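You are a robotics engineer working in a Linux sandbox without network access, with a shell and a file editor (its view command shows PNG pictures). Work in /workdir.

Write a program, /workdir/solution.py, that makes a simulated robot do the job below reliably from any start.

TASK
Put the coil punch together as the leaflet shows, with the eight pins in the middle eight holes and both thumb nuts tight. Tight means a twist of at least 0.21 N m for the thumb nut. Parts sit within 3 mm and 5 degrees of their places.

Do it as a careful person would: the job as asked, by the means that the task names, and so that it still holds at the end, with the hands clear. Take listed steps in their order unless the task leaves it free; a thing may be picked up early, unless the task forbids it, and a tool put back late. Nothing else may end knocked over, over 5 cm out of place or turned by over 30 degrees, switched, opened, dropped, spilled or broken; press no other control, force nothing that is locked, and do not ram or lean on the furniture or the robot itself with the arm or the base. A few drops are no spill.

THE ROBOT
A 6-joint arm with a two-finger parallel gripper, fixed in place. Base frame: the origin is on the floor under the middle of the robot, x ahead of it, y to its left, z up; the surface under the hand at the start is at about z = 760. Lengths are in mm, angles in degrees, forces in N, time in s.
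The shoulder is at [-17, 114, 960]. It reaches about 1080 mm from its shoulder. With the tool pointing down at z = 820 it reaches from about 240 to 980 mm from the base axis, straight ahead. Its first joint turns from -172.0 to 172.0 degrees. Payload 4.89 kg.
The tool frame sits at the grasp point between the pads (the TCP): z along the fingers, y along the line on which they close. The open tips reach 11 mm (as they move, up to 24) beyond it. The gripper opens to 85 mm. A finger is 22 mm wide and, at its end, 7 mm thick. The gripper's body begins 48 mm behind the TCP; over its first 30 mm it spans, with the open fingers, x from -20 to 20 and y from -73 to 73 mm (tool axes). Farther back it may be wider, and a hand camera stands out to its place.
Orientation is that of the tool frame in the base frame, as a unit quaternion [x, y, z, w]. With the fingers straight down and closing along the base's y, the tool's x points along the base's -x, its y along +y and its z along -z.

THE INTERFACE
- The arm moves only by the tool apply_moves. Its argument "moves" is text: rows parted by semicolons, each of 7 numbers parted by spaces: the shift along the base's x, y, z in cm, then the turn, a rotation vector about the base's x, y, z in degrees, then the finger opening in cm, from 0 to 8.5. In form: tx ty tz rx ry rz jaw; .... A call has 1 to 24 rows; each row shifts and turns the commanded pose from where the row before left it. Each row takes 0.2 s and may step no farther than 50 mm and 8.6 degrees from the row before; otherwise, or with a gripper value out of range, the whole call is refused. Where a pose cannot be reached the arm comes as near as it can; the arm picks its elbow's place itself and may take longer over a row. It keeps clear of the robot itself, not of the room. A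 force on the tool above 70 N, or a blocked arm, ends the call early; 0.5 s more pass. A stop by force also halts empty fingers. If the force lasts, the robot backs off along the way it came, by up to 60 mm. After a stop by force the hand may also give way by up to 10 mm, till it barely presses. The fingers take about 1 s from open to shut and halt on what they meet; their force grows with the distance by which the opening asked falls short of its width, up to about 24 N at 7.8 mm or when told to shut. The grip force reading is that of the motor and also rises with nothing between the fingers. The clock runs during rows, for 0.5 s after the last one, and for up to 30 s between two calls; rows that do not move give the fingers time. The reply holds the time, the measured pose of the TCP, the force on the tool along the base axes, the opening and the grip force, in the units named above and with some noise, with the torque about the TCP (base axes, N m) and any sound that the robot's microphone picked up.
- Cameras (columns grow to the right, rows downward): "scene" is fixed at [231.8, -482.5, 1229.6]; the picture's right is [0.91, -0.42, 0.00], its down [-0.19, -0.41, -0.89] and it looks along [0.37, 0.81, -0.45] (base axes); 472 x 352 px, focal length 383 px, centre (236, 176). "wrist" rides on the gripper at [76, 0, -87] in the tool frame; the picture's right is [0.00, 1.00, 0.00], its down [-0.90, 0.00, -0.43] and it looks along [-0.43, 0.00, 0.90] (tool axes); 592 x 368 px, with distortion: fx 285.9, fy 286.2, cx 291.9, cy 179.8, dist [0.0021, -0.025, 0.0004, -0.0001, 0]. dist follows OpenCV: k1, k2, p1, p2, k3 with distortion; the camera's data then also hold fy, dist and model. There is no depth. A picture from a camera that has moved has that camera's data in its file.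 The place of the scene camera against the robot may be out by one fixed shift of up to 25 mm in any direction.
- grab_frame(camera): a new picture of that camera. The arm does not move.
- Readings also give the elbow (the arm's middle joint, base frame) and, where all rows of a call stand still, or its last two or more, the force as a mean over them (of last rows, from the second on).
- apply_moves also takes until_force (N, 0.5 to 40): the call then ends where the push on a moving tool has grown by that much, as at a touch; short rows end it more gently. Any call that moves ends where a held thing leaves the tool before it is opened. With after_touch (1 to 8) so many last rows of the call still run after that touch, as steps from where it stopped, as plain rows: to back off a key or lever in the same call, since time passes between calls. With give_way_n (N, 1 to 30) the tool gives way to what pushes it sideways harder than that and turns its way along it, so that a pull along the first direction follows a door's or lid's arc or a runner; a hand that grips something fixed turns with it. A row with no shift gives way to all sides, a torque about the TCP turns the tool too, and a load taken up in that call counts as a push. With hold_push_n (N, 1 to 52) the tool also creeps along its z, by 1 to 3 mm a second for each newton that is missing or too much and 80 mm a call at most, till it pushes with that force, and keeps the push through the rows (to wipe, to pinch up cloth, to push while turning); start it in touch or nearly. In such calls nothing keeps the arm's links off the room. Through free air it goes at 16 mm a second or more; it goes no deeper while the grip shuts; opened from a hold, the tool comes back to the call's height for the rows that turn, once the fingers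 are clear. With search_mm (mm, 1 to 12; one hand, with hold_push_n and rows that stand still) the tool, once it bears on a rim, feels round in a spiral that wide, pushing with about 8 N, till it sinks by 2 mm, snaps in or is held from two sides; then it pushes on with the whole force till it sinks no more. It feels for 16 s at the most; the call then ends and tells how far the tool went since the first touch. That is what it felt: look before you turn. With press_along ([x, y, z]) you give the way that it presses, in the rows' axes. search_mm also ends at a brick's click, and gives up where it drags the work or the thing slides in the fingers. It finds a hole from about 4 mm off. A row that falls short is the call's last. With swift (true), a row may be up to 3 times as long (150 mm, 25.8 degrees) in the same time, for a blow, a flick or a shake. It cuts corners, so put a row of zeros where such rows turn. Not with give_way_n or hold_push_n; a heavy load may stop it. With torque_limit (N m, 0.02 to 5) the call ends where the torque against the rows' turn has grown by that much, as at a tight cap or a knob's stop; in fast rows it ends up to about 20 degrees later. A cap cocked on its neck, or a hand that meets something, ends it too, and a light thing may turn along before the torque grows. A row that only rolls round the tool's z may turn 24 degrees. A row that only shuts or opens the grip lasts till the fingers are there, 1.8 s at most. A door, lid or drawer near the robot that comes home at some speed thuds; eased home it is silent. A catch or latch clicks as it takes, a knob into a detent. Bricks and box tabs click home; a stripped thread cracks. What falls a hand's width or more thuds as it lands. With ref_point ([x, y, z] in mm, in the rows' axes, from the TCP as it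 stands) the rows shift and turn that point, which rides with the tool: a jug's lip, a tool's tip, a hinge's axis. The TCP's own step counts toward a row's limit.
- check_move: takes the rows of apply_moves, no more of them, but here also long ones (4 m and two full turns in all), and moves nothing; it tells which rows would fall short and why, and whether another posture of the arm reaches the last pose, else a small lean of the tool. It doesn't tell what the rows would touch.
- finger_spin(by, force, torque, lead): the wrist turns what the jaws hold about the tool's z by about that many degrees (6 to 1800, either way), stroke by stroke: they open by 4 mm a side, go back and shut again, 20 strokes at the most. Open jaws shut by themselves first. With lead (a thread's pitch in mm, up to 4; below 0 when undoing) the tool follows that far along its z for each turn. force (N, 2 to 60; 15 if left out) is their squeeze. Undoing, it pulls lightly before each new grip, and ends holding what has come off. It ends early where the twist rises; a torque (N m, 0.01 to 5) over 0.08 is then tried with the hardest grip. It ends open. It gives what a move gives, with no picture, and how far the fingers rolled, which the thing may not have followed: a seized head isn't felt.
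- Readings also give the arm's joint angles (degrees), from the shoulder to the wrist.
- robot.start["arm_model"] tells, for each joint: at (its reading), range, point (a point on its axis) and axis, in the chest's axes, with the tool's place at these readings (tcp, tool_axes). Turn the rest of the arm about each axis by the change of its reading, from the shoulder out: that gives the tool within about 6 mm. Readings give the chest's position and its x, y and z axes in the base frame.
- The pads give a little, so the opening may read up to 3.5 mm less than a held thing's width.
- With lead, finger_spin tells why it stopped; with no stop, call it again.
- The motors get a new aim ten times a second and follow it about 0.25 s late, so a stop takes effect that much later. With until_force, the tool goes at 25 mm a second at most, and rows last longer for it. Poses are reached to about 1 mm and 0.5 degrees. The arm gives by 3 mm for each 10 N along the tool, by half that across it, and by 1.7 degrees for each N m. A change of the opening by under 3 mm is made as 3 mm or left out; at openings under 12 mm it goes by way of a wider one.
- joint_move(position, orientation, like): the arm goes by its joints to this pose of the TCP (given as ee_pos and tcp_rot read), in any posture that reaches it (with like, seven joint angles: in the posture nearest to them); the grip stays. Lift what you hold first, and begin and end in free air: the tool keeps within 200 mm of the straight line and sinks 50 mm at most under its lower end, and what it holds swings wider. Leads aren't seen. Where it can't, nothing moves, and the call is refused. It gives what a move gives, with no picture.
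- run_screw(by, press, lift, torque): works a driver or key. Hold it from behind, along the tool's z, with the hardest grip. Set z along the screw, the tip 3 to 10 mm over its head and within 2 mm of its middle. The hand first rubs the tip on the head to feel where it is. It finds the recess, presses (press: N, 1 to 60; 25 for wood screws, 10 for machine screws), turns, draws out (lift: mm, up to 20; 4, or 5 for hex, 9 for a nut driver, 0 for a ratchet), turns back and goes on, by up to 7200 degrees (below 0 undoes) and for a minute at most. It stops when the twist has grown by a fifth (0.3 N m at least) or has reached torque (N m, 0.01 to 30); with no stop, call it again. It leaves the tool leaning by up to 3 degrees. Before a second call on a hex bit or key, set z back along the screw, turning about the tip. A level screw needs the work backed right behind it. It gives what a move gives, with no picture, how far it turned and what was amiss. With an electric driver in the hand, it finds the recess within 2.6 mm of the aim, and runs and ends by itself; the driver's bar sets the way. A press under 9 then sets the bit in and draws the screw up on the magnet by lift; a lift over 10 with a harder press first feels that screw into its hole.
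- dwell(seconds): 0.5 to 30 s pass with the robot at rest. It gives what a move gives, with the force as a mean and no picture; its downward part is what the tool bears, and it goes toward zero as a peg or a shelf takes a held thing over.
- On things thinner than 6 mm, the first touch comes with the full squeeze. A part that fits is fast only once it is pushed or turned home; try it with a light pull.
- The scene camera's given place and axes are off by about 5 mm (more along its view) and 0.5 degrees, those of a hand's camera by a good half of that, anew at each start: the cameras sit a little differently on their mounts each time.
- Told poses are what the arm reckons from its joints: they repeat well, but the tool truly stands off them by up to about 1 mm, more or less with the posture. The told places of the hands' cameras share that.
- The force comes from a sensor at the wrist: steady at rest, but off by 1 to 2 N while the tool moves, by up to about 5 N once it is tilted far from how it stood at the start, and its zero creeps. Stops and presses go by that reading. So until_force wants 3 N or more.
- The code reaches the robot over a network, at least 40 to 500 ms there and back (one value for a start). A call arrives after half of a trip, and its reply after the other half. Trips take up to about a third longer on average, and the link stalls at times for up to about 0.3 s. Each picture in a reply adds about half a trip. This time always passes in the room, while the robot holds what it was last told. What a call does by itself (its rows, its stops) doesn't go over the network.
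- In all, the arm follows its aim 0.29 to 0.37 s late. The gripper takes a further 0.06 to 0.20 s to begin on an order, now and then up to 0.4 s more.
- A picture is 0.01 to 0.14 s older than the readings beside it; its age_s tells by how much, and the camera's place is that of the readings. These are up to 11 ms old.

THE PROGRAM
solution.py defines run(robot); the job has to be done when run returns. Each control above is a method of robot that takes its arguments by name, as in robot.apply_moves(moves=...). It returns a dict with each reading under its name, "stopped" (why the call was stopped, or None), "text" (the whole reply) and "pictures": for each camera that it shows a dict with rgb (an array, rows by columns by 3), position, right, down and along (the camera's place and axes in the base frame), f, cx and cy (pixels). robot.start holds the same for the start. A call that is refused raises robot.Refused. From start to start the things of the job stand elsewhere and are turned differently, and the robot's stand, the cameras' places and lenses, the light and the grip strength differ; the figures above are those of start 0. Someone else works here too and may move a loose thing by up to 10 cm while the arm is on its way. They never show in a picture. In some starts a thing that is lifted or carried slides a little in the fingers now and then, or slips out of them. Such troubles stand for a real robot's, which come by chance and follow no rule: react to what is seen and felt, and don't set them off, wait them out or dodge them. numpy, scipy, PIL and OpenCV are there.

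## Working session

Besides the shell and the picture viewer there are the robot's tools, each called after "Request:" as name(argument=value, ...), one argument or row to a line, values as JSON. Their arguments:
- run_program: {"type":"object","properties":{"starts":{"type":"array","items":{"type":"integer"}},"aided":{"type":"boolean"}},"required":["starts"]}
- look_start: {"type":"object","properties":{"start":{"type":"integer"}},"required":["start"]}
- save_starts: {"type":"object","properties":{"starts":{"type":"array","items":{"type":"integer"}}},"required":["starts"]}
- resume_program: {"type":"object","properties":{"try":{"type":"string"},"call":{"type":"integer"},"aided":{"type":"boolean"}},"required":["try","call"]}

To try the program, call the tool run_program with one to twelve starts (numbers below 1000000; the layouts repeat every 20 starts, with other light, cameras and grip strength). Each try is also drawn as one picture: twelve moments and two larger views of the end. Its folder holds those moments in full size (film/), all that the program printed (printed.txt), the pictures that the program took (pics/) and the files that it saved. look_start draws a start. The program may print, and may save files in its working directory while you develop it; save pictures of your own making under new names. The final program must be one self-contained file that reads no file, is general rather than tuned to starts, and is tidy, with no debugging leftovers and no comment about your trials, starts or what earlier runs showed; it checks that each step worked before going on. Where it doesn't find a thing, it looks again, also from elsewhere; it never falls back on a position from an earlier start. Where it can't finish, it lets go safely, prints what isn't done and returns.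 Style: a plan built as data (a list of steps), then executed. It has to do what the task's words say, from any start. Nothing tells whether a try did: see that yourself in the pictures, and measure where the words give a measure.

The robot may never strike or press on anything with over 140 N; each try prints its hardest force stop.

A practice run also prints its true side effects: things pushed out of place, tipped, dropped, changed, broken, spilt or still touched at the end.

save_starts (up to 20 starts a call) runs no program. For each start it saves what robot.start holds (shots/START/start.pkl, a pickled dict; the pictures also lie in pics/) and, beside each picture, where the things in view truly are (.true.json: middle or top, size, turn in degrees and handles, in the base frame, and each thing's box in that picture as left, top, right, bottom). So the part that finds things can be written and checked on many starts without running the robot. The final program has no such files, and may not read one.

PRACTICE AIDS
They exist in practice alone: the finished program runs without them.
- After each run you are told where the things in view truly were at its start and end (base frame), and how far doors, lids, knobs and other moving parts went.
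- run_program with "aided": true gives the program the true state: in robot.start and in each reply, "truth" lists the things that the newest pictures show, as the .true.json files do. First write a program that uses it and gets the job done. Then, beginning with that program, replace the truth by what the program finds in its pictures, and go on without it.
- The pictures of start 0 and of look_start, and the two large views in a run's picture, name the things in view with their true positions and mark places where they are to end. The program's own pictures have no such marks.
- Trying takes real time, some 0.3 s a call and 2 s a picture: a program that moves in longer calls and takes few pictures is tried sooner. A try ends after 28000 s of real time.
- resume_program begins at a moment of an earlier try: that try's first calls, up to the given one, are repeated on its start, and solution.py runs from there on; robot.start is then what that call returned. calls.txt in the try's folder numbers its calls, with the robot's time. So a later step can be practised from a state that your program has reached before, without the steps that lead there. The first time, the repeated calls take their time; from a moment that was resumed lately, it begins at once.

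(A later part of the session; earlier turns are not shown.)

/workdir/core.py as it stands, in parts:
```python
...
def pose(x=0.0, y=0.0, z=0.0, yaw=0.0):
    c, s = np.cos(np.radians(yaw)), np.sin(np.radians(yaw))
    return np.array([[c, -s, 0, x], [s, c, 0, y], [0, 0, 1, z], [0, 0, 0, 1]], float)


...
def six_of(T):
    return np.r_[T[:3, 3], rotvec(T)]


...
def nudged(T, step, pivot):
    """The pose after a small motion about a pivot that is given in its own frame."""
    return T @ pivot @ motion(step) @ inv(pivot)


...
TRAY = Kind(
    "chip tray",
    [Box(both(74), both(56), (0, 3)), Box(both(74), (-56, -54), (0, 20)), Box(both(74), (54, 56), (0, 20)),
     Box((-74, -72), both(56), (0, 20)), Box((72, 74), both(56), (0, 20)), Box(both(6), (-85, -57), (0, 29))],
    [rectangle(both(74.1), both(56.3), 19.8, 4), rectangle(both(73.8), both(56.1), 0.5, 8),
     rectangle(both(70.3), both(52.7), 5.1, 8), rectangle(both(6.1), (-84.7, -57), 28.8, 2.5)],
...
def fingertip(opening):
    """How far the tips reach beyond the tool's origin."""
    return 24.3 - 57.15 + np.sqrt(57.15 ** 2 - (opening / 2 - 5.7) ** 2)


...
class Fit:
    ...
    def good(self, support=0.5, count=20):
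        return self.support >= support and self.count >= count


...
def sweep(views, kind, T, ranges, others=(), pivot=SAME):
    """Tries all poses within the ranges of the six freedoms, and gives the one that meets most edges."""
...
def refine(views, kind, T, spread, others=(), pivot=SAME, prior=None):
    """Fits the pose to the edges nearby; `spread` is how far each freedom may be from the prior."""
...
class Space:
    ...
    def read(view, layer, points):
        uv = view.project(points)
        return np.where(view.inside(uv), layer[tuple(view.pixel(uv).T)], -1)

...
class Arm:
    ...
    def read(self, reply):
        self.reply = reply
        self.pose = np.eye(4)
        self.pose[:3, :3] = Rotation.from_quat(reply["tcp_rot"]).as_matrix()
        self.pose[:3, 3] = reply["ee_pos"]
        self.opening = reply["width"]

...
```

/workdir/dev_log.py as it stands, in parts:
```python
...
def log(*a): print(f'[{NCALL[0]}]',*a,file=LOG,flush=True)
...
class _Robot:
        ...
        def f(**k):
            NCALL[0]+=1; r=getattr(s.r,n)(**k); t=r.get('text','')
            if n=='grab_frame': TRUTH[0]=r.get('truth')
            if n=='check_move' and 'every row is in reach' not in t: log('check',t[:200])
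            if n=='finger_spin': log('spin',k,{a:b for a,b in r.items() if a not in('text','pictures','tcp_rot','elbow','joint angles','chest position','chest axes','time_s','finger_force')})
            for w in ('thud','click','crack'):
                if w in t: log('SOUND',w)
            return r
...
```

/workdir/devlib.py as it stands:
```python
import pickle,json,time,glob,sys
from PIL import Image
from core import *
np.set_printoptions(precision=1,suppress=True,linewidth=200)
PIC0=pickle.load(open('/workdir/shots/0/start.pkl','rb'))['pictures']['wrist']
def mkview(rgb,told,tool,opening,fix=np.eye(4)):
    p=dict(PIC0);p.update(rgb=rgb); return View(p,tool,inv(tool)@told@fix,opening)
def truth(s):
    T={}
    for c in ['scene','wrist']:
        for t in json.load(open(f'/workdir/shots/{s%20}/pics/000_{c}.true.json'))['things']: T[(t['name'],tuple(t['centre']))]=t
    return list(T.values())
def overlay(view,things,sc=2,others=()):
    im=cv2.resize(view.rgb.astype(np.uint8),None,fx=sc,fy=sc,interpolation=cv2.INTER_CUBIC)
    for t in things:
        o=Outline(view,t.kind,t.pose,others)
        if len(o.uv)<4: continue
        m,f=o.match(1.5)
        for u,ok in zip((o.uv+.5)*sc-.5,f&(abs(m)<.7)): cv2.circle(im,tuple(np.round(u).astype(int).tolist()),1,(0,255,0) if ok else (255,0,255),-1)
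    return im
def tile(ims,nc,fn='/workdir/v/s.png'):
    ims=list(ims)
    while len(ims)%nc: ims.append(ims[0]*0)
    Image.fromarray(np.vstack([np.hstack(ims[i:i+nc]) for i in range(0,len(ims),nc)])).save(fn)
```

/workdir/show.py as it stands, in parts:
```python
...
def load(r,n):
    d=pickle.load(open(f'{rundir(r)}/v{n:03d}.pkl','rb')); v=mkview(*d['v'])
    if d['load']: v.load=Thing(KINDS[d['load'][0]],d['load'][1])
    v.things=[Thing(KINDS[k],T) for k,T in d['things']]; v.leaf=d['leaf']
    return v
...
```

View /workdir/v/s.png

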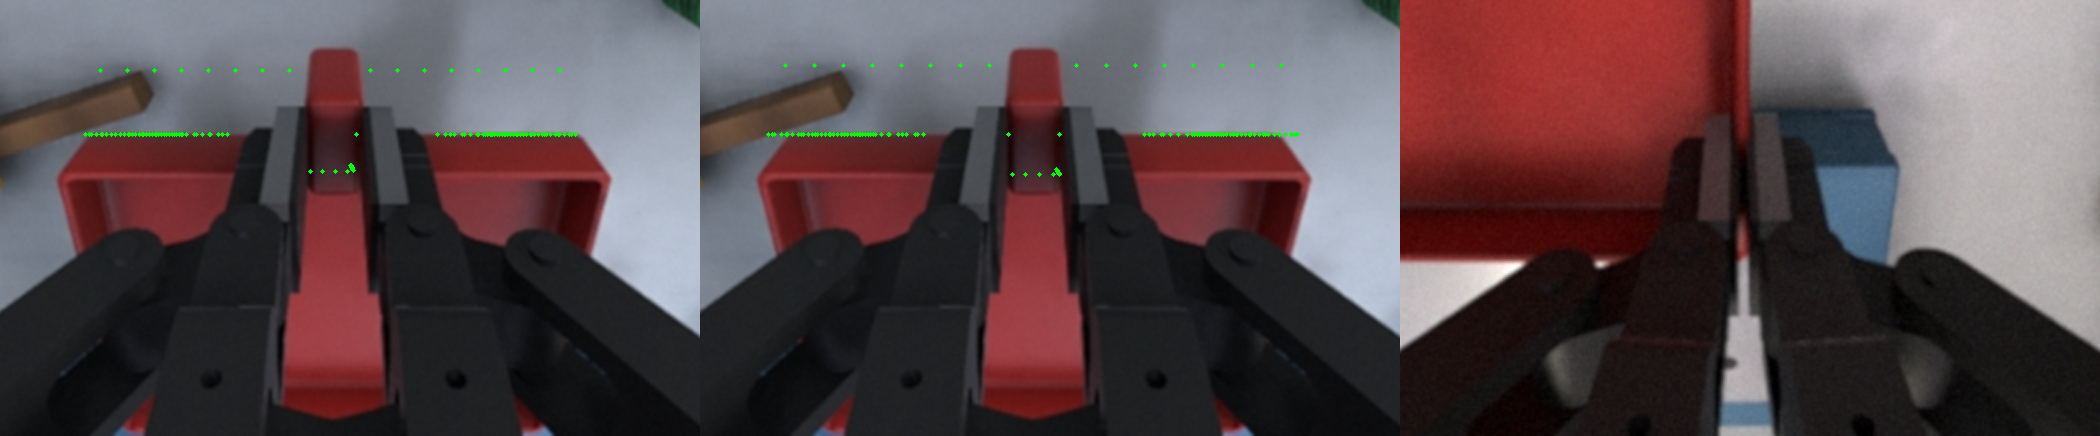

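```bash
cd /workdir && cat > t_sw.py <<'E'
from show import *
import re
def weigh(view,kind,T,hold,width,deep):
    pads = inv(hold) @ pose(z=fingertip(width) - 6); yaw=.5
    fit = refine([view], kind, T, (0.7, 0.7, 0.4, 0.4, 0.7, yaw), pivot=pads)
    for low,down in ((0,0),(0,8))+(((14,7),) if deep else ()):
        if not fit.good(0.7):
            slid = sweep([view], kind, nudged(T,(0,0,low,0,0,0),pads), (9, 0, down, 0, 18 if not low else 6, 0), pivot=pads)
            other = refine([view], kind, slid, (1, 0.7, 0.6 + down / 8, 0.4, 2, yaw), pivot=pads)
            if other.support > fit.support + 0.13 and (not deep or other.count>=fit.count*.9): fit=other
    return fit,six_of(inv(T@pads)@fit.pose@pads)
for d in sorted(glob.glob('runs/05[1257]_*')):
    rr=d.split('/')[-1]
    for n in sorted(set(map(int,re.findall(r'weigh_up chip tray \[(\d+)\]',open(d+'/log.txt').read())))):
        if '123' in rr and n>20: continue
        v=load(rr,n); T=v.load.pose; v.load=None; hold=inv(v.tool)@T
        fs=[weigh(v,TRAY,T,hold,13,deep) for deep in (0,1)]
        if fs[0][0].support<.7 or abs(fs[0][1][[0,2,4]]).max()>2 or abs(fs[0][1]-fs[1][1]).max()>.1: print(rr[4:],n,' | '.join('%.2f/%d %s'%(f.support,f.count,s[[0,2,4]].round(1)) for f,s in fs))
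E
OMP_NUM_THREADS=1 python t_sw.py; for s in 114 115 116 120 121 122; do echo "## $s"; ./lg 057_start$s | grep -B6 "TROUBLE" | grep -v settle | cut -c1-150; done
```

```text
start82 19 0.83/35 [-0.9  0.   1.2] | 0.67/42 [-0.4  0.5 -0.5]
start85 20 0.65/130 [-0.2  0.   0. ] | 0.65/130 [-0.2  0.   0. ]
start86 23 0.86/81 [-0.4  2.   1.7] | 0.86/81 [-0.4  2.   1.7]
start87 43 0.66/132 [-0.5  0.9 -1.4] | 0.66/132 [-0.5  0.9 -1.4]
start88 26 0.97/29 [-4.4  5.2  1. ] | 0.88/32 [-8.5  8.7  3.7]
start92 22 0.69/26 [-0.7 -0.2  0.1] | 0.69/26 [-0.7 -0.2  0.1]
start93 22 0.68/126 [ 0.  -0.6 -0.2] | 0.68/126 [ 0.  -0.6 -0.2]
start93 56 0.64/78 [-0.1 -0.   0. ] | 0.64/78 [-0.1 -0.   0. ]
start97 16 0.69/117 [-0.1 -0.1 -0.4] | 0.69/117 [-0.1 -0.1 -0.4]
start105 20 0.74/127 [-0.2  0.9 -3.7] | 0.74/127 [-0.2  0.9 -3.7]
start107 43 0.76/127 [ 0.1  0.6 -2.4] | 0.76/127 [ 0.1  0.6 -2.4]
start113 22 0.64/124 [-0.   0.1 -0.4] | 0.64/124 [-0.   0.1 -0.4]
start117 16 0.67/117 [ 1.3 -2.3 -0.2] | 0.67/117 [ 1.3 -2.3 -0.2]
start123 20 0.59/29 [-1.2 -5.1 14.1] | 0.65/60 [ 1.2 16.7  3.2]
## 114
[126] == 2 paper stop on the dowels t=249 cpu=45
[130] fit measure paper stop [27] d [0.19 -0.27 -0.56 0. 0. -0.16] at [519.2 59.3 759.] -110.99 sup 0.96/99
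[130] take paper stop w 20 tilt 0 tool tilt 0
[135] move 11 {6} OK z 32.1 F [-0.6 -0.6 -0.4] M [0.1 -0.08 0.01] w 31.7
[136] move 4 {4} OK z 28.1 F [0. -0.6 -0.4] M [0.1 0.02 0.] w 31.7
[139] TROUBLE the fingers did not get hold of the paper stop
## 115
[154] move 15 {5} STOP row 2: F z 43.2 F [0. -0.9 0.3] M [0.09 0.04 0.] w 14.0
[155] move 2 {30} OK z 43.2 F [0.6 -0.3 -0.3] M [0.05 0.11 -0.01] w 14.0
[178] move 15 {5} STOP row 2: F z 42.6 F [0.1 -0.7 1.6] M [0.07 -0.02 0.] w 14.0
[179] move 2 {30} OK z 42.6 F [0.5 -0.2 0.5] M [0.07 0.11 -0.01] w 14.0
[180] move 14 {3} STOP row 3: F z 42.6 F [0.2 -0.7 0.8] M [0.21 0.02 0.03] w 14.0
[182] TROUBLE the tray does not enter the slot
--
[422] move 0 {'hold_push_n': 5, 'search_mm': 2} STOP row 3: it sank and bears again, or is held from two sides z 123.2 F [0.4 -0.4 -0.8] M [0.09 -0.03
[426] torque [0.06 0.03 0.06]
[427] move 8 {5} STOP row 3: F z 123.2 F [0.3 -0.2 -2.2] M [0.06 0.01 0.06] w 34.0
[428] move 0 {'hold_push_n': 5, 'search_mm': 2} STOP row 3: it sank and bears again, or is held from two sides z 123.2 F [0.3 0.2 -1.6] M [0.06 -0.03 
[432] torque [0.07 0.03 0.03]
[433] move 8 {5} STOP row 3: F z 123.2 F [0.7 -0.1 -1.6] M [0.06 0.07 0.05] w 34.0
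[433] TROUBLE the pin carrier sticks on its way down
## 116
[35] == 1 chip tray into the slot t=59 cpu=35
[39] fit measure chip tray [15] d [0.71 -0.35 -0.42 0. -0. -0.07] at [937.3 -61.6 759.6] 30.63 sup 0.78/130
[39] take chip tray w 13 tilt 0 tool tilt 15
[42] move 11 {6} OK z 39.0 F [-0.2 -0.3 0.9] M [0.08 -0.01 0.01] w 29.2
[43] move 4 {4} OK z 35.2 F [0.1 -0.2 1.1] M [0.05 0.03 0.01] w 29.2
[46] TROUBLE the fingers did not get hold of the chip tray
## 120
[582] move 11 {6} OK z 30.2 F [0.1 -0.6 0.6] M [0.1 0.02 0.] w 43.1
[583] move 4 {4} OK z 26.4 F [0.5 -0.1 0.9] M [0.04 0.07 0.01] w 43.1
[585] move 6 {25} OK z 56.0 F [0.8 -0.6 -0.2] M [0.09 0.1 -0.01] w 27.9
[589] fit weigh_up thumb nut [67] d [-0.11 0.05 0.07 -0.11 -0.46 0.] at [571.2 362.7 909.2] 40.91 sup 0.94/49
[589] fit measure punch base [67] d [0.21 -0.6 0.16 0. -0. -0.04] at [602.5 353. 759.7] 41.06 sup 0.72/102
[598] TROUBLE the base is not where it was
## 121
[55] fit measure die spring [17] d [-0.52 0.02 0.16 0. -0. -0.] at [541.5 320. 760.2] 10.61 sup 0.90/72
[59] fit measure die spring [18] d [0.29 0.12 0.2 -0. -0. -0.] at [595.1 200. 760.2] -0.0 sup 0.82/72
[59] take die spring w 18 tilt 0 tool tilt 0
[61] move 11 {6} OK z 35.7 F [-0.5 0.3 -0.1] M [-0.03 -0.07 -0.01] w 29.7
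[62] move 4 {4} OK z 31.5 F [-0.1 -0.3 -0.5] M [0.05 -0.01 -0.01] w 29.7
[65] TROUBLE the fingers did not get hold of the die spring
--
[118] move 11 {6} OK z 34.6 F [0.2 -0.1 -0.1] M [0.03 0.02 -0.01] w 20.8
[119] move 4 {4} OK z 30.8 F [0.1 -0.3 -0.1] M [0.06 0. -0.02] w 20.8
[121] move 6 {25} OK z 60.9 F [-0.1 -0.2 -0.9] M [0.04 0.02 -0.02] w 2.6
[122] set_down [567. 162. 760.] tilt 0 tool tilt 0
[124] move 22 {} STOP row 6: the held thing left the tool z 181.7 F [-0.7 -0.3 -0.3] M [0.08 -0.09 0.] w 0.0
[124] TROUBLE the chip tray has slipped out of the fingers
## 122
[43] move 11 {6} OK z 36.4 F [0.3 0.3 0.2] M [-0.03 0.04 0.] w 30.4
[44] move 4 {4} OK z 31.9 F [0.7 0.3 -0.8] M [-0.05 0.08 0.02] w 30.4
[46] move 6 {25} OK z 62.3 F [0.2 0.5 -1.6] M [-0.06 0.02 0.] w 16.7
[47] set_down [460. 460. 760.] tilt 0 tool tilt 0
[49] SOUND thud
[49] move 10 {} STOP row 10: the held thing left the tool z 116.6 F [0.3 -0.4 -0.4] M [0.07 0.02 0.01] w 0.0
[49] TROUBLE the die spring has slipped out of the fingers
--
[121] == 2 paper stop on the dowels t=232 cpu=46
[125] fit measure paper stop [28] d [-0.05 0.53 -0.61 -0. 0. 0.37] at [493. -7.5 759.4] -26.68 sup 0.98/99
[125] take paper stop w 20 tilt 0 tool tilt 0
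[128] move 11 {6} OK z 33.1 F [0.5 0.1 -0.9] M [0. 0.07 0.] w 31.9
[129] move 4 {4} OK z 29.1 F [0.5 0.2 0.2] M [-0.01 0.06 0.] w 31.9
[132] TROUBLE the fingers did not get hold of the paper stop
```

```bash
cd /workdir && ls && wc -l src/*.py && cat src/g_hand.py
```

```text
__pycache__
build.sh
core.py
dev_chaos.py
dev_drop.py
dev_log.py
dev_skip.py
dev_survey.py
dev_x.py
dev_x1.py
dev_x2.py
devlib.py
e1.py
ed.py
ev
g1.py
g1b.py
g2.py
g3.py
geo.py
geofit.py
layouts.pkl
lg
lib0.py
mont.py
p1.pkl
pics
plan.py
res.sh
runs
sheet.py
shots
show.py
sim.py
solution.py
src
start0
t1.py
t2.py
t_a.py
t_b.py
t_c.py
t_cov.py
t_dbg.py
t_fb.py
t_find.py
t_h.py
t_leaf.py
t_mem.py
t_ph.py
t_pinz.py
t_post.py
t_room.py
t_s.py
t_s2.py
t_sw.py
t_tq.py
t_up.py
t_wu.py
t_x.py
t_x2.py
t_x3.py
v
   104 src/a_head.py
   299 src/b_shapes.py
   344 src/c_view.py
   128 src/d1_find.py
   174 src/d2_hunt.py
   175 src/e_arm.py
   234 src/f_bench.py
   495 src/g_hand.py
   352 src/h_work.py
  2305 total
# ---------------------------------------------------------------- looking, carrying, taking and letting go

OVERHEAD = TABLE + 360      # the hand passes over everything here, the leaflet too
CARRY = TABLE + 150         # what is carried passes over the posts here
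LOOK = 70.0                 # a part is measured from this far above its grip
RAKE = 45.0                 # a part that cannot be gripped is drawn this far
NEST_DROP = 17.0            # a pin that is put back is let go this far above the bottom of its nest
FEELERS = [(0, 0), (0, 0)] + [0.8 * pose(yaw=angle)[:2, 0] for angle in (0, 180, 60, 240, 120, 300)]


def overlook(point):
    """A tool pose from which the camera looks down at a point of the table."""
    radius, azimuth = np.hypot(*point), np.degrees(np.arctan2(point[1], point[0]))
    reach = np.clip(radius - 35, 380, 780)
    lean = max(0.0, np.degrees(np.arctan2(radius - reach + 76, 445)) - 14)
    return pose(yaw=azimuth) @ pose(reach, 0, OVERHEAD) @ DOWN @ turn(y=-0.8 * lean)


class Hand:
    """The arm at the bench."""

    def __init__(self, robot):
        self.arm = Arm(robot)
        self.chain = self.arm.chain
        self.bench = self.lost = None
        self.held = self.grip = self.hold = None        # `hold` is the held thing's pose in the tool's frame
        self.doubt = 0                                  # how far it may hang lower than that
        self.misses = []                                # tool poses at which the fingers got no hold

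    # -- moving

    def body(self):
        """Points on the hand and its load, in the tool's frame."""
        points = hand_skin(round(self.arm.jaw))
        return np.vstack([points, apply(self.hold, self.held.kind.skin)]) if self.held else points

    def ways(self, goal, points):
        """Waypoints to the goal: straight if it is near, else over the top and ever wider round the leaflet."""
        start = self.arm.aim
        if apart(start, goal) < 90 and angle_between(start, goal) < 30:
            yield [goal]
        for level in (CARRY, CARRY + 60, OVERHEAD - 60):
            ends = [self.chain.within_reach(raised(T, max(0.0, level - apply(T, points)[:, 2].min())))
                    for T in (start, goal)]
            yield ends + [goal]
            for detour in (70, 140, 220):
                inner = [self.chain.drawn_in(T, min(detour, max(0, np.hypot(*T[:2, 3]) - 450))) for T in ends]
                yield [ends[0], *inner, ends[1], goal]

    def travel(self, goal):
        points = self.body()[::2]
        obstacles = self.bench.obstacles(without=[self.held])
        margin = min(18.0, 0.8 * gap(obstacles, points, [self.arm.aim, goal]))
        for way in self.ways(goal, points) if gap(obstacles, points, [goal]) > 2.5 else ():
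            poses = self.chain.through(self.arm.aim, way)
            if (gap(obstacles, points, self.chain.through(self.arm.aim, way, 20)) >= margin
                    and self.chain.reaches(*poses[::2]) and self.arm.can_follow(poses)):
                arrived = self.arm.follow(poses, rest=1)
                self.check_hold()
                if not arrived:
                    raise Trouble(f"the arm stopped on its way ({self.arm.reply['stopped']})")
                return
        raise Trouble("there is no free way for the hand")

    def withdraw(self):
        """Draws the hand straight up into free air."""
        height = CARRY - apply(self.arm.aim, self.body())[:, 2].min()
        if height > 0:
            self.arm.move(self.chain.within_reach(raised(self.arm.aim, height)), step=8, until_force=30)
        self.check_hold()

    def strain(self, T, rise, grip, obstacles):
        """The cost of coming down to a pose from that far above, or None if it is out of reach or too tight."""
        skin, cant = hand_skin(round(grip.opening)), abs(T[2, 1])
        missed = sum(apart(T, miss) < 12 and abs(T[:3, 1] @ miss[:3, 1]) > 0.9 for miss in self.misses)
        if missed > 1 or cant > 0.5 or (apply(T, skin)[:, 2] < TABLE + np.where(skin[:, 2] < -20, 8, -1.2)).any():
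            return None
        low = self.chain.solve(T)
        high = None if low is None or abs(low[5]) > 157 else self.chain.solve(raised(T, rise))
        if high is None or self.chain.forward(low)[1][3:, 2].min() < TABLE + 85:
            return None
        room = gap(obstacles, skin, [raised(T, h) for h in (0, rise / 2, rise)])
        if room < 5 and headroom(obstacles, apply(T, skin)) < -1.2:
            return None
        posture = abs(low[5]) / 30 + max(0.0, 45 - high[2]) / 4 + abs(low[4] - 90) / 6
        return 150 / max(room, 4) + 30 * cant + 15 * missed + posture

    # -- looking

    def view(self):
        view = self.arm.view()
        if self.held:
            self.held.pose = view.tool @ self.hold
            view.load = copy(self.held)
        return view

    def chart(self, views, middle, half):
        return Map(views, np.subtract(middle, half), np.add(middle, half), self.bench.leaflet)

    def find_leaflet(self):
        self.arm.move(raised(self.arm.aim, OVERHEAD - self.arm.aim[2, 3]), jaw=85)
        views = []
        for azimuth in (12, -20, 40, -5, 25):
            self.arm.move(pose(yaw=azimuth) @ pose(460, 0, OVERHEAD) @ DOWN @ turn(y=-42), rest=1)
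            views.append(self.view())
            T, score = find_leaflet(views, pose(850, 100, TABLE, -90), (300, 750), 20, 26, 18)
            T, score = find_leaflet(views, T, (40, 30), 5, 10, 10)
            if score > 0.5 - 0.04 * len(views):
                self.bench = Bench(leaflet_thing(T))
                return
        raise Trouble("the leaflet is not to be seen")

    def overview(self, offset=(0, 0)):
        """Pictures of the whole table, which runs to both sides of the leaflet."""
        x, y = self.bench.leaflet.pose[:2, 3]
        views = []
        for i, side in enumerate((130, -130, -390, -650)):
            for ahead in (470, 720, 970)[::1 - 2 * (i % 2)]:
                if ahead < x or side < -150:
                    self.arm.move(overlook(np.add((ahead, y + side), offset)), rest=1)
                    views.append(self.view())
        return views

    def whole_table(self):
        return (725, self.bench.leaflet.pose[1, 3] - 185), (475, 665)

    def calibrate(self):
        """Looks at the base with the hand turned three ways and moved aside, to find the camera's true mount."""
        base = self.bench.base
        above = self.chain.within_reach(pose(*base.pose[:2, 3], TABLE + 250, self.chain.azimuth(base.pose)) @ DOWN)
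        above = self.chain.drawn_in(above, 30)
        views = []
        for T in (above @ pose(yaw=-90), above, raised(above @ pose(50, 40), 30), above @ pose(yaw=90)):
            self.travel(T)
            views.append(self.view())
        self.arm.mount, base.pose = calibrate(views, base.pose, self.arm.mount)

    def sight(self, thing, views, reach=12.0, swing=5.0):
        """Measures a thing near its known pose. Tells whether it is there."""
        fit = measure(views, thing.kind, thing.pose, reach, swing, self.bench.others(thing))
        there = fit.good(0.72 if thing.kind is BASE else 0.5)
        if there:
            thing.move_to(fit.pose)
        return there

    def look_round(self, point, level):
        """Views of a point of the table from three sides, with the hand at that level or as near it as is safe."""
        above = pose(*point, level, self.chain.azimuth(pose(*point))) @ DOWN
        obstacles, views = self.bench.obstacles(), []
        for yaw in (-100, 0, 100):
            stands = (self.chain.within_reach(self.chain.drawn_in(raised(above @ pose(yaw=yaw) @ pose(x=35), up), back))
                      for up, back in ((0, 0), (40, 0), (40, 50), (90, 60), (140, 80)))
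            for stand in stands:
                if gap(obstacles, self.body(), [stand]) > 25:
                    self.travel(stand)
                    views.append(self.view())
                    break
        return views

    def find_in_nest(self, pin):
        block = self.bench.all_of(BLOCK)[0]
        block.move_to(self.track_down(block))
        views = self.look_round(block.pose[:2, 3], CARRY + 20)
        self.sight(block, views)
        others = [thing for thing in self.bench.things if thing is not pin]
        for nest in self.bench.empty_nests():
            if refine(views, PIN, nest, (1, 1, 0.5, 1, 1, 0), others).good(0.6, 40):
                pin.pose = nest
                block.riders.append(pin)
                return True
        return False

    def search(self, thing):
        """Seeks a thing that is not where it was."""
        self.lost = thing
        if not self.held:
            self.arm.grip(85)
        self.bench.detach(thing)
        if not (thing.kind is PIN and self.find_in_nest(thing)):
            thing.move_to(self.track_down(thing))
        self.lost = None

    def track_down(self, thing):
        """The pose of a thing, sought round its last place first and then all over the table."""
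        kind, middle = thing.kind, thing.middle[:2, 3]
        known = [other for other in self.bench.things if other is not thing and other not in thing.riders]
        known.append(self.bench.leaflet)
        for nearby in (True, False):
            if nearby:
                views, window, height = self.look_round(middle, OVERHEAD), (middle, 190 + kind.radius), 140
            else:
                views, window = self.overview() + self.overview((-60, 110)), self.whole_table()
                height = 57 if kind is PIN else 36
            found = self.chart(views, *window).find(kind, known, like=thing) if kind in STOCK else []
            upright = [other.pose for other in found]
            if kind in MARKS:
                for guess in hunt(views, kind, known, *window, height, upright)[:3]:
                    likely = any(apart(guess.pose, T) < 10 for T in upright)
                    if self.confirm(thing, guess.pose, known, 0.48 if likely else 0.58):
                        return thing.pose
            elif upright:
                return upright[0]
        thing.pose = pose(*middle, TABLE)
        raise Trouble(f"the {kind.name} is not to be found")

    def confirm(self, thing, guess, known, support):
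        """Takes a close look at where a fallen thing seems to lie. Tells whether it is there."""
        kind, thing.pose = thing.kind, guess
        spot = thing.middle[:2, 3]
        views = self.look_round(spot, CARRY + 20)
        fits = hunt(views, kind, known, spot, kind.radius + 45, 140, [guess])
        if not (fits and fits[0].good(support)):
            return False
        thing.pose = squared_up(kind, fits[0].pose)
        self.bench.note_floor(self.chart(views, spot, kind.radius + 80))
        return True

    # -- taking and letting go

    def check_hold(self):
        if self.held and self.arm.opening < max(self.grip.width - 5, 0.8):
            thing, self.held = self.held, None
            thing.pose = self.arm.pose @ self.hold
            self.lost = thing
            raise Trouble(f"the {thing.kind.name} has slipped out of the fingers")

    def taking(self, kind, T, grip, obstacles):
        """The cheapest of the poses that are the same as this one for that grip, as (cost, pose), or None."""
        options = [(self.strain(T @ other @ grip.tool, LOOK, grip, obstacles), T @ other) for other in TURNS[kind]]
        return min((option for option in options if option[0] is not None), key=lambda option: option[0], default=None)

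    def choose(self, thing, options, obstacles):
        """The grip of the best (cost, grip) option that can be had where the thing lies, or None."""
        best = None
        for cost, grip in sorted(options, key=lambda option: option[0]):
            if best and cost > best[0] - 5:
                break
            take = self.taking(thing.kind, thing.pose, grip, obstacles)
            if take and (not best or cost + take[0] < best[0]):
                best = (cost + take[0], take[1], grip)
                if thing.kind.is_round:
                    break
        if best:
            thing.pose = best[1]
        return best and best[2]

    def approach(self, thing, grip):
        """Looks at a thing from above its grip. Tells whether it lies as the grip was chosen for."""
        before = thing.pose
        self.travel(raised(thing.pose @ grip.tool, LOOK))
        self.arm.grip(grip.opening)
        if not self.sight(thing, [self.view()]):
            self.search(thing)
            return False
        return thing.is_at(before, 8, 4)

    def close_on(self, thing, goal, grip, above=35.0):
        """Comes down round a thing and shuts the fingers on it, if they have got far enough past its top."""
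        self.arm.settle(raised(goal, above), across=0.4, height=0.6, heading=0.3)
        if self.arm.move(raised(self.arm.aim, 4 - above), step=3, until_force=6):
            self.arm.rise(-4, step=1, until_force=4)
        skin = apply(inv(self.arm.pose), thing.skin)
        overlap = fingertip(grip.opening) - skin[abs(skin[:, 0]) < 11, 2].min(initial=100)
        if (self.arm.pose - goal)[2, 3] < 2.2 or overlap > 7:
            self.arm.grip(0)
            if -4.5 < self.arm.opening - grip.width < 2.5:
                return
        self.misses.append(goal)
        self.lost = thing
        self.arm.grip(grip.opening)
        self.arm.move(raised(goal, LOOK))
        raise Trouble(f"the fingers did not get hold of the {thing.kind.name}")

    def take(self, thing, grip):
        self.close_on(thing, thing.pose @ grip.tool, grip)
        self.bench.detach(thing)
        self.held, self.grip, self.doubt = thing, grip, 0
        off = six_of(inv(self.arm.pose) @ thing.pose @ grip.tool)
        self.hold = motion(off * (1, 0, 1, 0, 1, 0)) @ inv(grip.tool)       # the pads centre and square it

    def lift(self, height=LOOK):
        free = self.arm.rise(min(height, 30), step=5, until_force=25)
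        if free and height > 30:
            self.arm.rise(height - 30)
        self.check_hold()
        if not free:
            raise Trouble(f"the {self.held.kind.name} is caught")

    def weigh_up(self, view):
        """Measures how the thing sits in the fingers, where it may have slid or swung."""
        view = copy(view)
        view.load = None
        kind, T = self.held.kind, view.tool @ self.hold
        pads = inv(self.hold) @ pose(z=fingertip(self.grip.width) - 6)
        yaw = 0.0 if kind.is_round else 0.5
        fit = refine([view], kind, T, (0.7, 0.7, 0.4, 0.4, 0.7, yaw), pivot=pads)
        sideways = (0, 0.82, 0.07) if kind.is_long else (0, 0.7, 0.13)      # long edges fit even after a slide
        for down, enough, margin in (sideways, (8, 0.7, 0.25 if kind.is_round else 0.13)):
            if not fit.good(enough):
                slid = sweep([view], kind, T, (9, 0, down, 0, 18, 0), pivot=pads)
                other = refine([view], kind, slid, (1, 0.7, 0.6 + down / 8, 0.4, 2, yaw), pivot=pads)
                if other.support > fit.support + margin:
                    fit, self.doubt = other, 6
        if fit.good(0.45, 15):
            self.hold = inv(view.tool) @ fit.pose
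        return fit.good(0.45, 15)

    def touched_at(self, level):
        """The held thing bears on that level. That tells its distance, which the camera judges least well."""
        ray = apply(self.arm.pose @ self.hold, (0, 0, 0)) - (self.arm.pose @ self.arm.mount)[:3, 3]
        miss = level - 0.4 - (self.arm.pose @ self.hold)[2, 3]
        if self.held.kind.is_round and 1.5 < abs(miss) < 12:
            self.hold = inv(self.arm.pose) @ shifted(self.arm.pose @ self.hold, ray * miss / ray[2])

    def let_go(self, rise=LOOK):
        thing, self.held = self.held, None
        thing.pose = self.arm.pose @ self.hold
        self.arm.grip(self.grip.opening)
        self.arm.move(self.chain.within_reach(raised(self.arm.aim, rise)), step=20, rest=1)

    def set_down(self, place):
        """Puts the held thing on the table."""
        thing = self.held
        if thing.kind is PIN and place[2, 3] > TABLE + NEST_DROP:
            return self.put_in_nest(place) or self.put_away(nests=False)
        self.travel(raised(place @ inv(self.hold), LOOK))
        self.weigh_up(self.view())
        goal = place @ inv(self.hold)
        self.arm.move(raised(goal, LOOK), raised(goal, 55))
        if not self.arm.move(raised(goal, 4), step=4, until_force=6) and self.height_over(place) > 9 + self.doubt:
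            self.lift()
            raise Trouble(f"something is in the way where the {thing.kind.name} was to be put down")
        self.arm.rise(-12 - self.doubt, step=1, until_force=3)
        self.let_go()
        thing.pose = place
        if not self.sight(thing, [self.view()]):
            self.search(thing)

    def put_in_nest(self, place):
        """Brings the tip of the held pin into a nest of the block, and lets it slide home. Tells whether it did."""
        pin, block = self.held, self.bench.all_of(BLOCK)[0]
        seat = inv(block.pose) @ place
        for offset in FEELERS:
            self.travel(raised(block.pose @ seat @ inv(self.hold), 45))
            view = self.view()
            self.weigh_up(view)
            self.sight(block, [view], 6)
            self.arm.settle(raised(block.pose @ seat @ pose(*offset) @ inv(self.hold), 11), self.hold[:3, 3], 0.3)
            if self.arm.rise(-14, step=1, until_force=4):
                self.let_go()
                pin.pose = raised(block.pose @ seat, -NEST_DROP)
                block.riders.append(pin)
                return True
            self.touched_at(TABLE + 28)
            self.lift(30)
        return False

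    def height_over(self, place):
        return (self.arm.pose @ self.hold)[2, 3] - place[2, 3]

    # -- moving things on the table

    def free_places(self, thing, kept_clear=()):
        """Places for a thing on bare cloth within easy reach, the best first. It swings round with the arm."""
        room = self.bench.room([other for other in self.bench.things if other is not thing] + list(kept_clear))
        spots = np.unique(np.round(self.bench.bare / 20) * 20, axis=0)
        spare = room(spots) - thing.kind.radius
        reach = np.linalg.norm(spots - self.chain.points[0, :2], axis=1)
        cost = np.linalg.norm(spots - thing.pose[:2, 3], axis=1) - 5 * np.minimum(spare, 70)
        usable = (spare > 20) & (reach > 380 + thing.kind.radius) & (reach < 860 - thing.kind.radius)
        places = []
        for spot in spots[usable][np.argsort(cost[usable])]:
            place = pose(*spot, TABLE)
            if len(places) < 8 and all(apart(place, other) > 50 for other in places):
                swing = self.chain.azimuth(place) - self.chain.azimuth(thing.pose)
                places.append(place @ pose(yaw=yaw_of(thing.pose) + swing))
        return places

    def havens(self, thing, nests=True):
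        """Places from which a part is easier to take: upright ones first, then those that lead to standing it up."""
        kind, free = thing.kind, self.free_places(thing)
        if kind is not PIN:
            yield from (place @ pose(yaw=yaw) for place in free for yaw in ((0,) if kind.is_round else (35, -35, 0)))
        elif nests:
            yield from (raised(nest, NEST_DROP) for nest in self.bench.empty_nests())
        if kind in LYING:
            obstacles = self.bench.obstacles(without=[thing])
            for lift, place, yaw in product((0, 6), free, (180, 120, 240, 70, 290)):
                T = pose(*place[:3, 3], self.chain.azimuth(place) + yaw) @ LYING[kind]
                if self.taking(kind, T, RIGHTING[kind][0], obstacles):
                    yield raised(T, lift)
            yield from (place @ kind.tipped(180) if kind is NUT else place for place in free)
        if kind.is_long:
            yield from (place @ kind.tipped(roll=roll) for roll in (45, -45, 62, -62) for place in free)

    def put_away(self, nests=True):
        """Puts whatever the fingers hold on a free place."""
        thing = self.held
        thing.pose = self.arm.pose @ self.hold
        obstacles = self.bench.obstacles(without=[thing])
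        for place in self.havens(thing, nests):
            put = self.taking(thing.kind, place, self.grip, obstacles)
            if put:
                return self.set_down(put[1])
        raise Trouble(f"there is no place for the {thing.kind.name}")

    def carry(self, thing, places):
        """Moves a thing to the first of these places that the hand can serve, if it still lies where it did."""
        kind, obstacles = thing.kind, self.bench.obstacles(without=[thing])
        takes = [(take[0] + grip.cost, take[1], grip) for grip in MOVING_GRIPS[kind]
                 for take in [self.taking(kind, thing.pose, grip, obstacles)] if take]
        takes.sort(key=lambda take: take[0])
        for place in places if takes else ():
            for _, turned, grip in takes:
                put = self.taking(kind, place, grip, obstacles)
                if put:
                    thing.pose = turned
                    if self.approach(thing, grip):
                        self.take(thing, grip)
                        self.lift()
                        self.set_down(put[1])
                    return
        self.rake(thing)

    def raking_pose(self, thing, way, obstacles):
        """The tool's pose with the shut fingers on a thing, as near its top as there is room, or None."""
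        top = raised(thing.middle, 40)[:3, 3]
        for spot in thing.skin[np.argsort(np.linalg.norm(thing.skin - top, axis=1))[:120:5]]:
            options = []
            for grip in RAKING_GRIPS:
                goal = pose(*spot) @ grip.tool
                costs = [self.strain(shifted(goal, shift), LOOK, grip, obstacles) for shift in (0, way)]
                if None not in costs:
                    options.append((sum(costs) + 3 * grip.cost, goal))
            if options:
                return min(options, key=lambda option: option[0])[1]
        return None

    def rake(self, thing):
        """Draws a thing that no grip fits toward open ground, with the shut fingers pressed on it."""
        skin, obstacles = thing.skin, self.bench.obstacles(without=[thing])
        beside = cKDTree(obstacles.data[obstacles.data[:, 2] > skin[:, 2].min() + 2.5])

        def merit(way):
            room = sum(gap(beside, skin, [pose(*way * share)]) for share in (0.2, 0.5, 1))
            return room - 0.3 * abs(np.hypot(*(thing.pose[:3, 3] + way)[:2]) - 680)

        way = max((pose(yaw=heading)[:3, 0] * RAKE for heading in ROUND), key=merit)
        goal = self.raking_pose(thing, way, obstacles)
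        self.lost = thing
        if goal is None or any(thing in other.riders for other in self.bench.things):
            raise Trouble(f"there is no grip for the {thing.kind.name}")
        self.travel(raised(goal, LOOK))
        self.arm.grip(0)
        if self.arm.rise(10 - LOOK, step=3, until_force=4):
            self.arm.rise(-16, step=1, until_force=4)
        self.arm.move(shifted(self.arm.aim, way), step=3, hold_push_n=6, press_along=[0, 0, -1])
        self.arm.move(raised(self.arm.pose, LOOK), step=20)
        self.search(thing)

    def post_grip(self, T, post, shift, obstacles):
        """The tool's pose for pulling on a post of the base at this pose, or None. The pads face the pull."""
        at = pose(*apply(T, (post, ROW, 0)), np.degrees(np.arctan2(shift[1], shift[0])) - 90)
        options = []
        for grip in POST_GRIPS:
            costs = [self.strain(shifted(at @ grip.tool, way), 90, grip, obstacles) for way in (0, shift)]
            if None not in costs:
                options.append((sum(costs), at @ grip.tool))
        return min(options, key=lambda option: option[0], default=(None, None))[1]

    def drag(self, post, shift):
        """Pulls the base along the table by a post, if it still stands where it did."""
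        base, grip = self.bench.base, POST_GRIPS[0]
        before, obstacles = base.pose, self.bench.obstacles(without=[base])
        goal = self.post_grip(before, post, shift, obstacles)
        if goal is None:
            raise Trouble("there is no room for the hand at the post")
        self.travel(raised(goal, 90))
        self.arm.grip(grip.opening)
        if not self.sight(base, [self.view()]):
            self.search(base)
        goal = self.post_grip(base.pose, post, shift, obstacles)
        if goal is None or not base.is_at(before, 8, 4):
            return
        self.close_on(base, goal, grip, 80)
        start = self.arm.pose
        self.arm.rise(5, step=1, until_force=25)        # it slides more smoothly with some of its weight taken
        self.arm.move(shifted(self.arm.aim, shift), step=4, until_force=25)
        self.arm.move(shifted(self.arm.pose, -shift / np.linalg.norm(shift)), rest=1)
        base.move_to(dragged(base.pose, post, (self.arm.pose - start)[:3, 3] * (1, 1, 0) + 1e-3)[-1])
        self.arm.grip(grip.opening)
        self.arm.rise(90, step=20)
        self.search(base)
```

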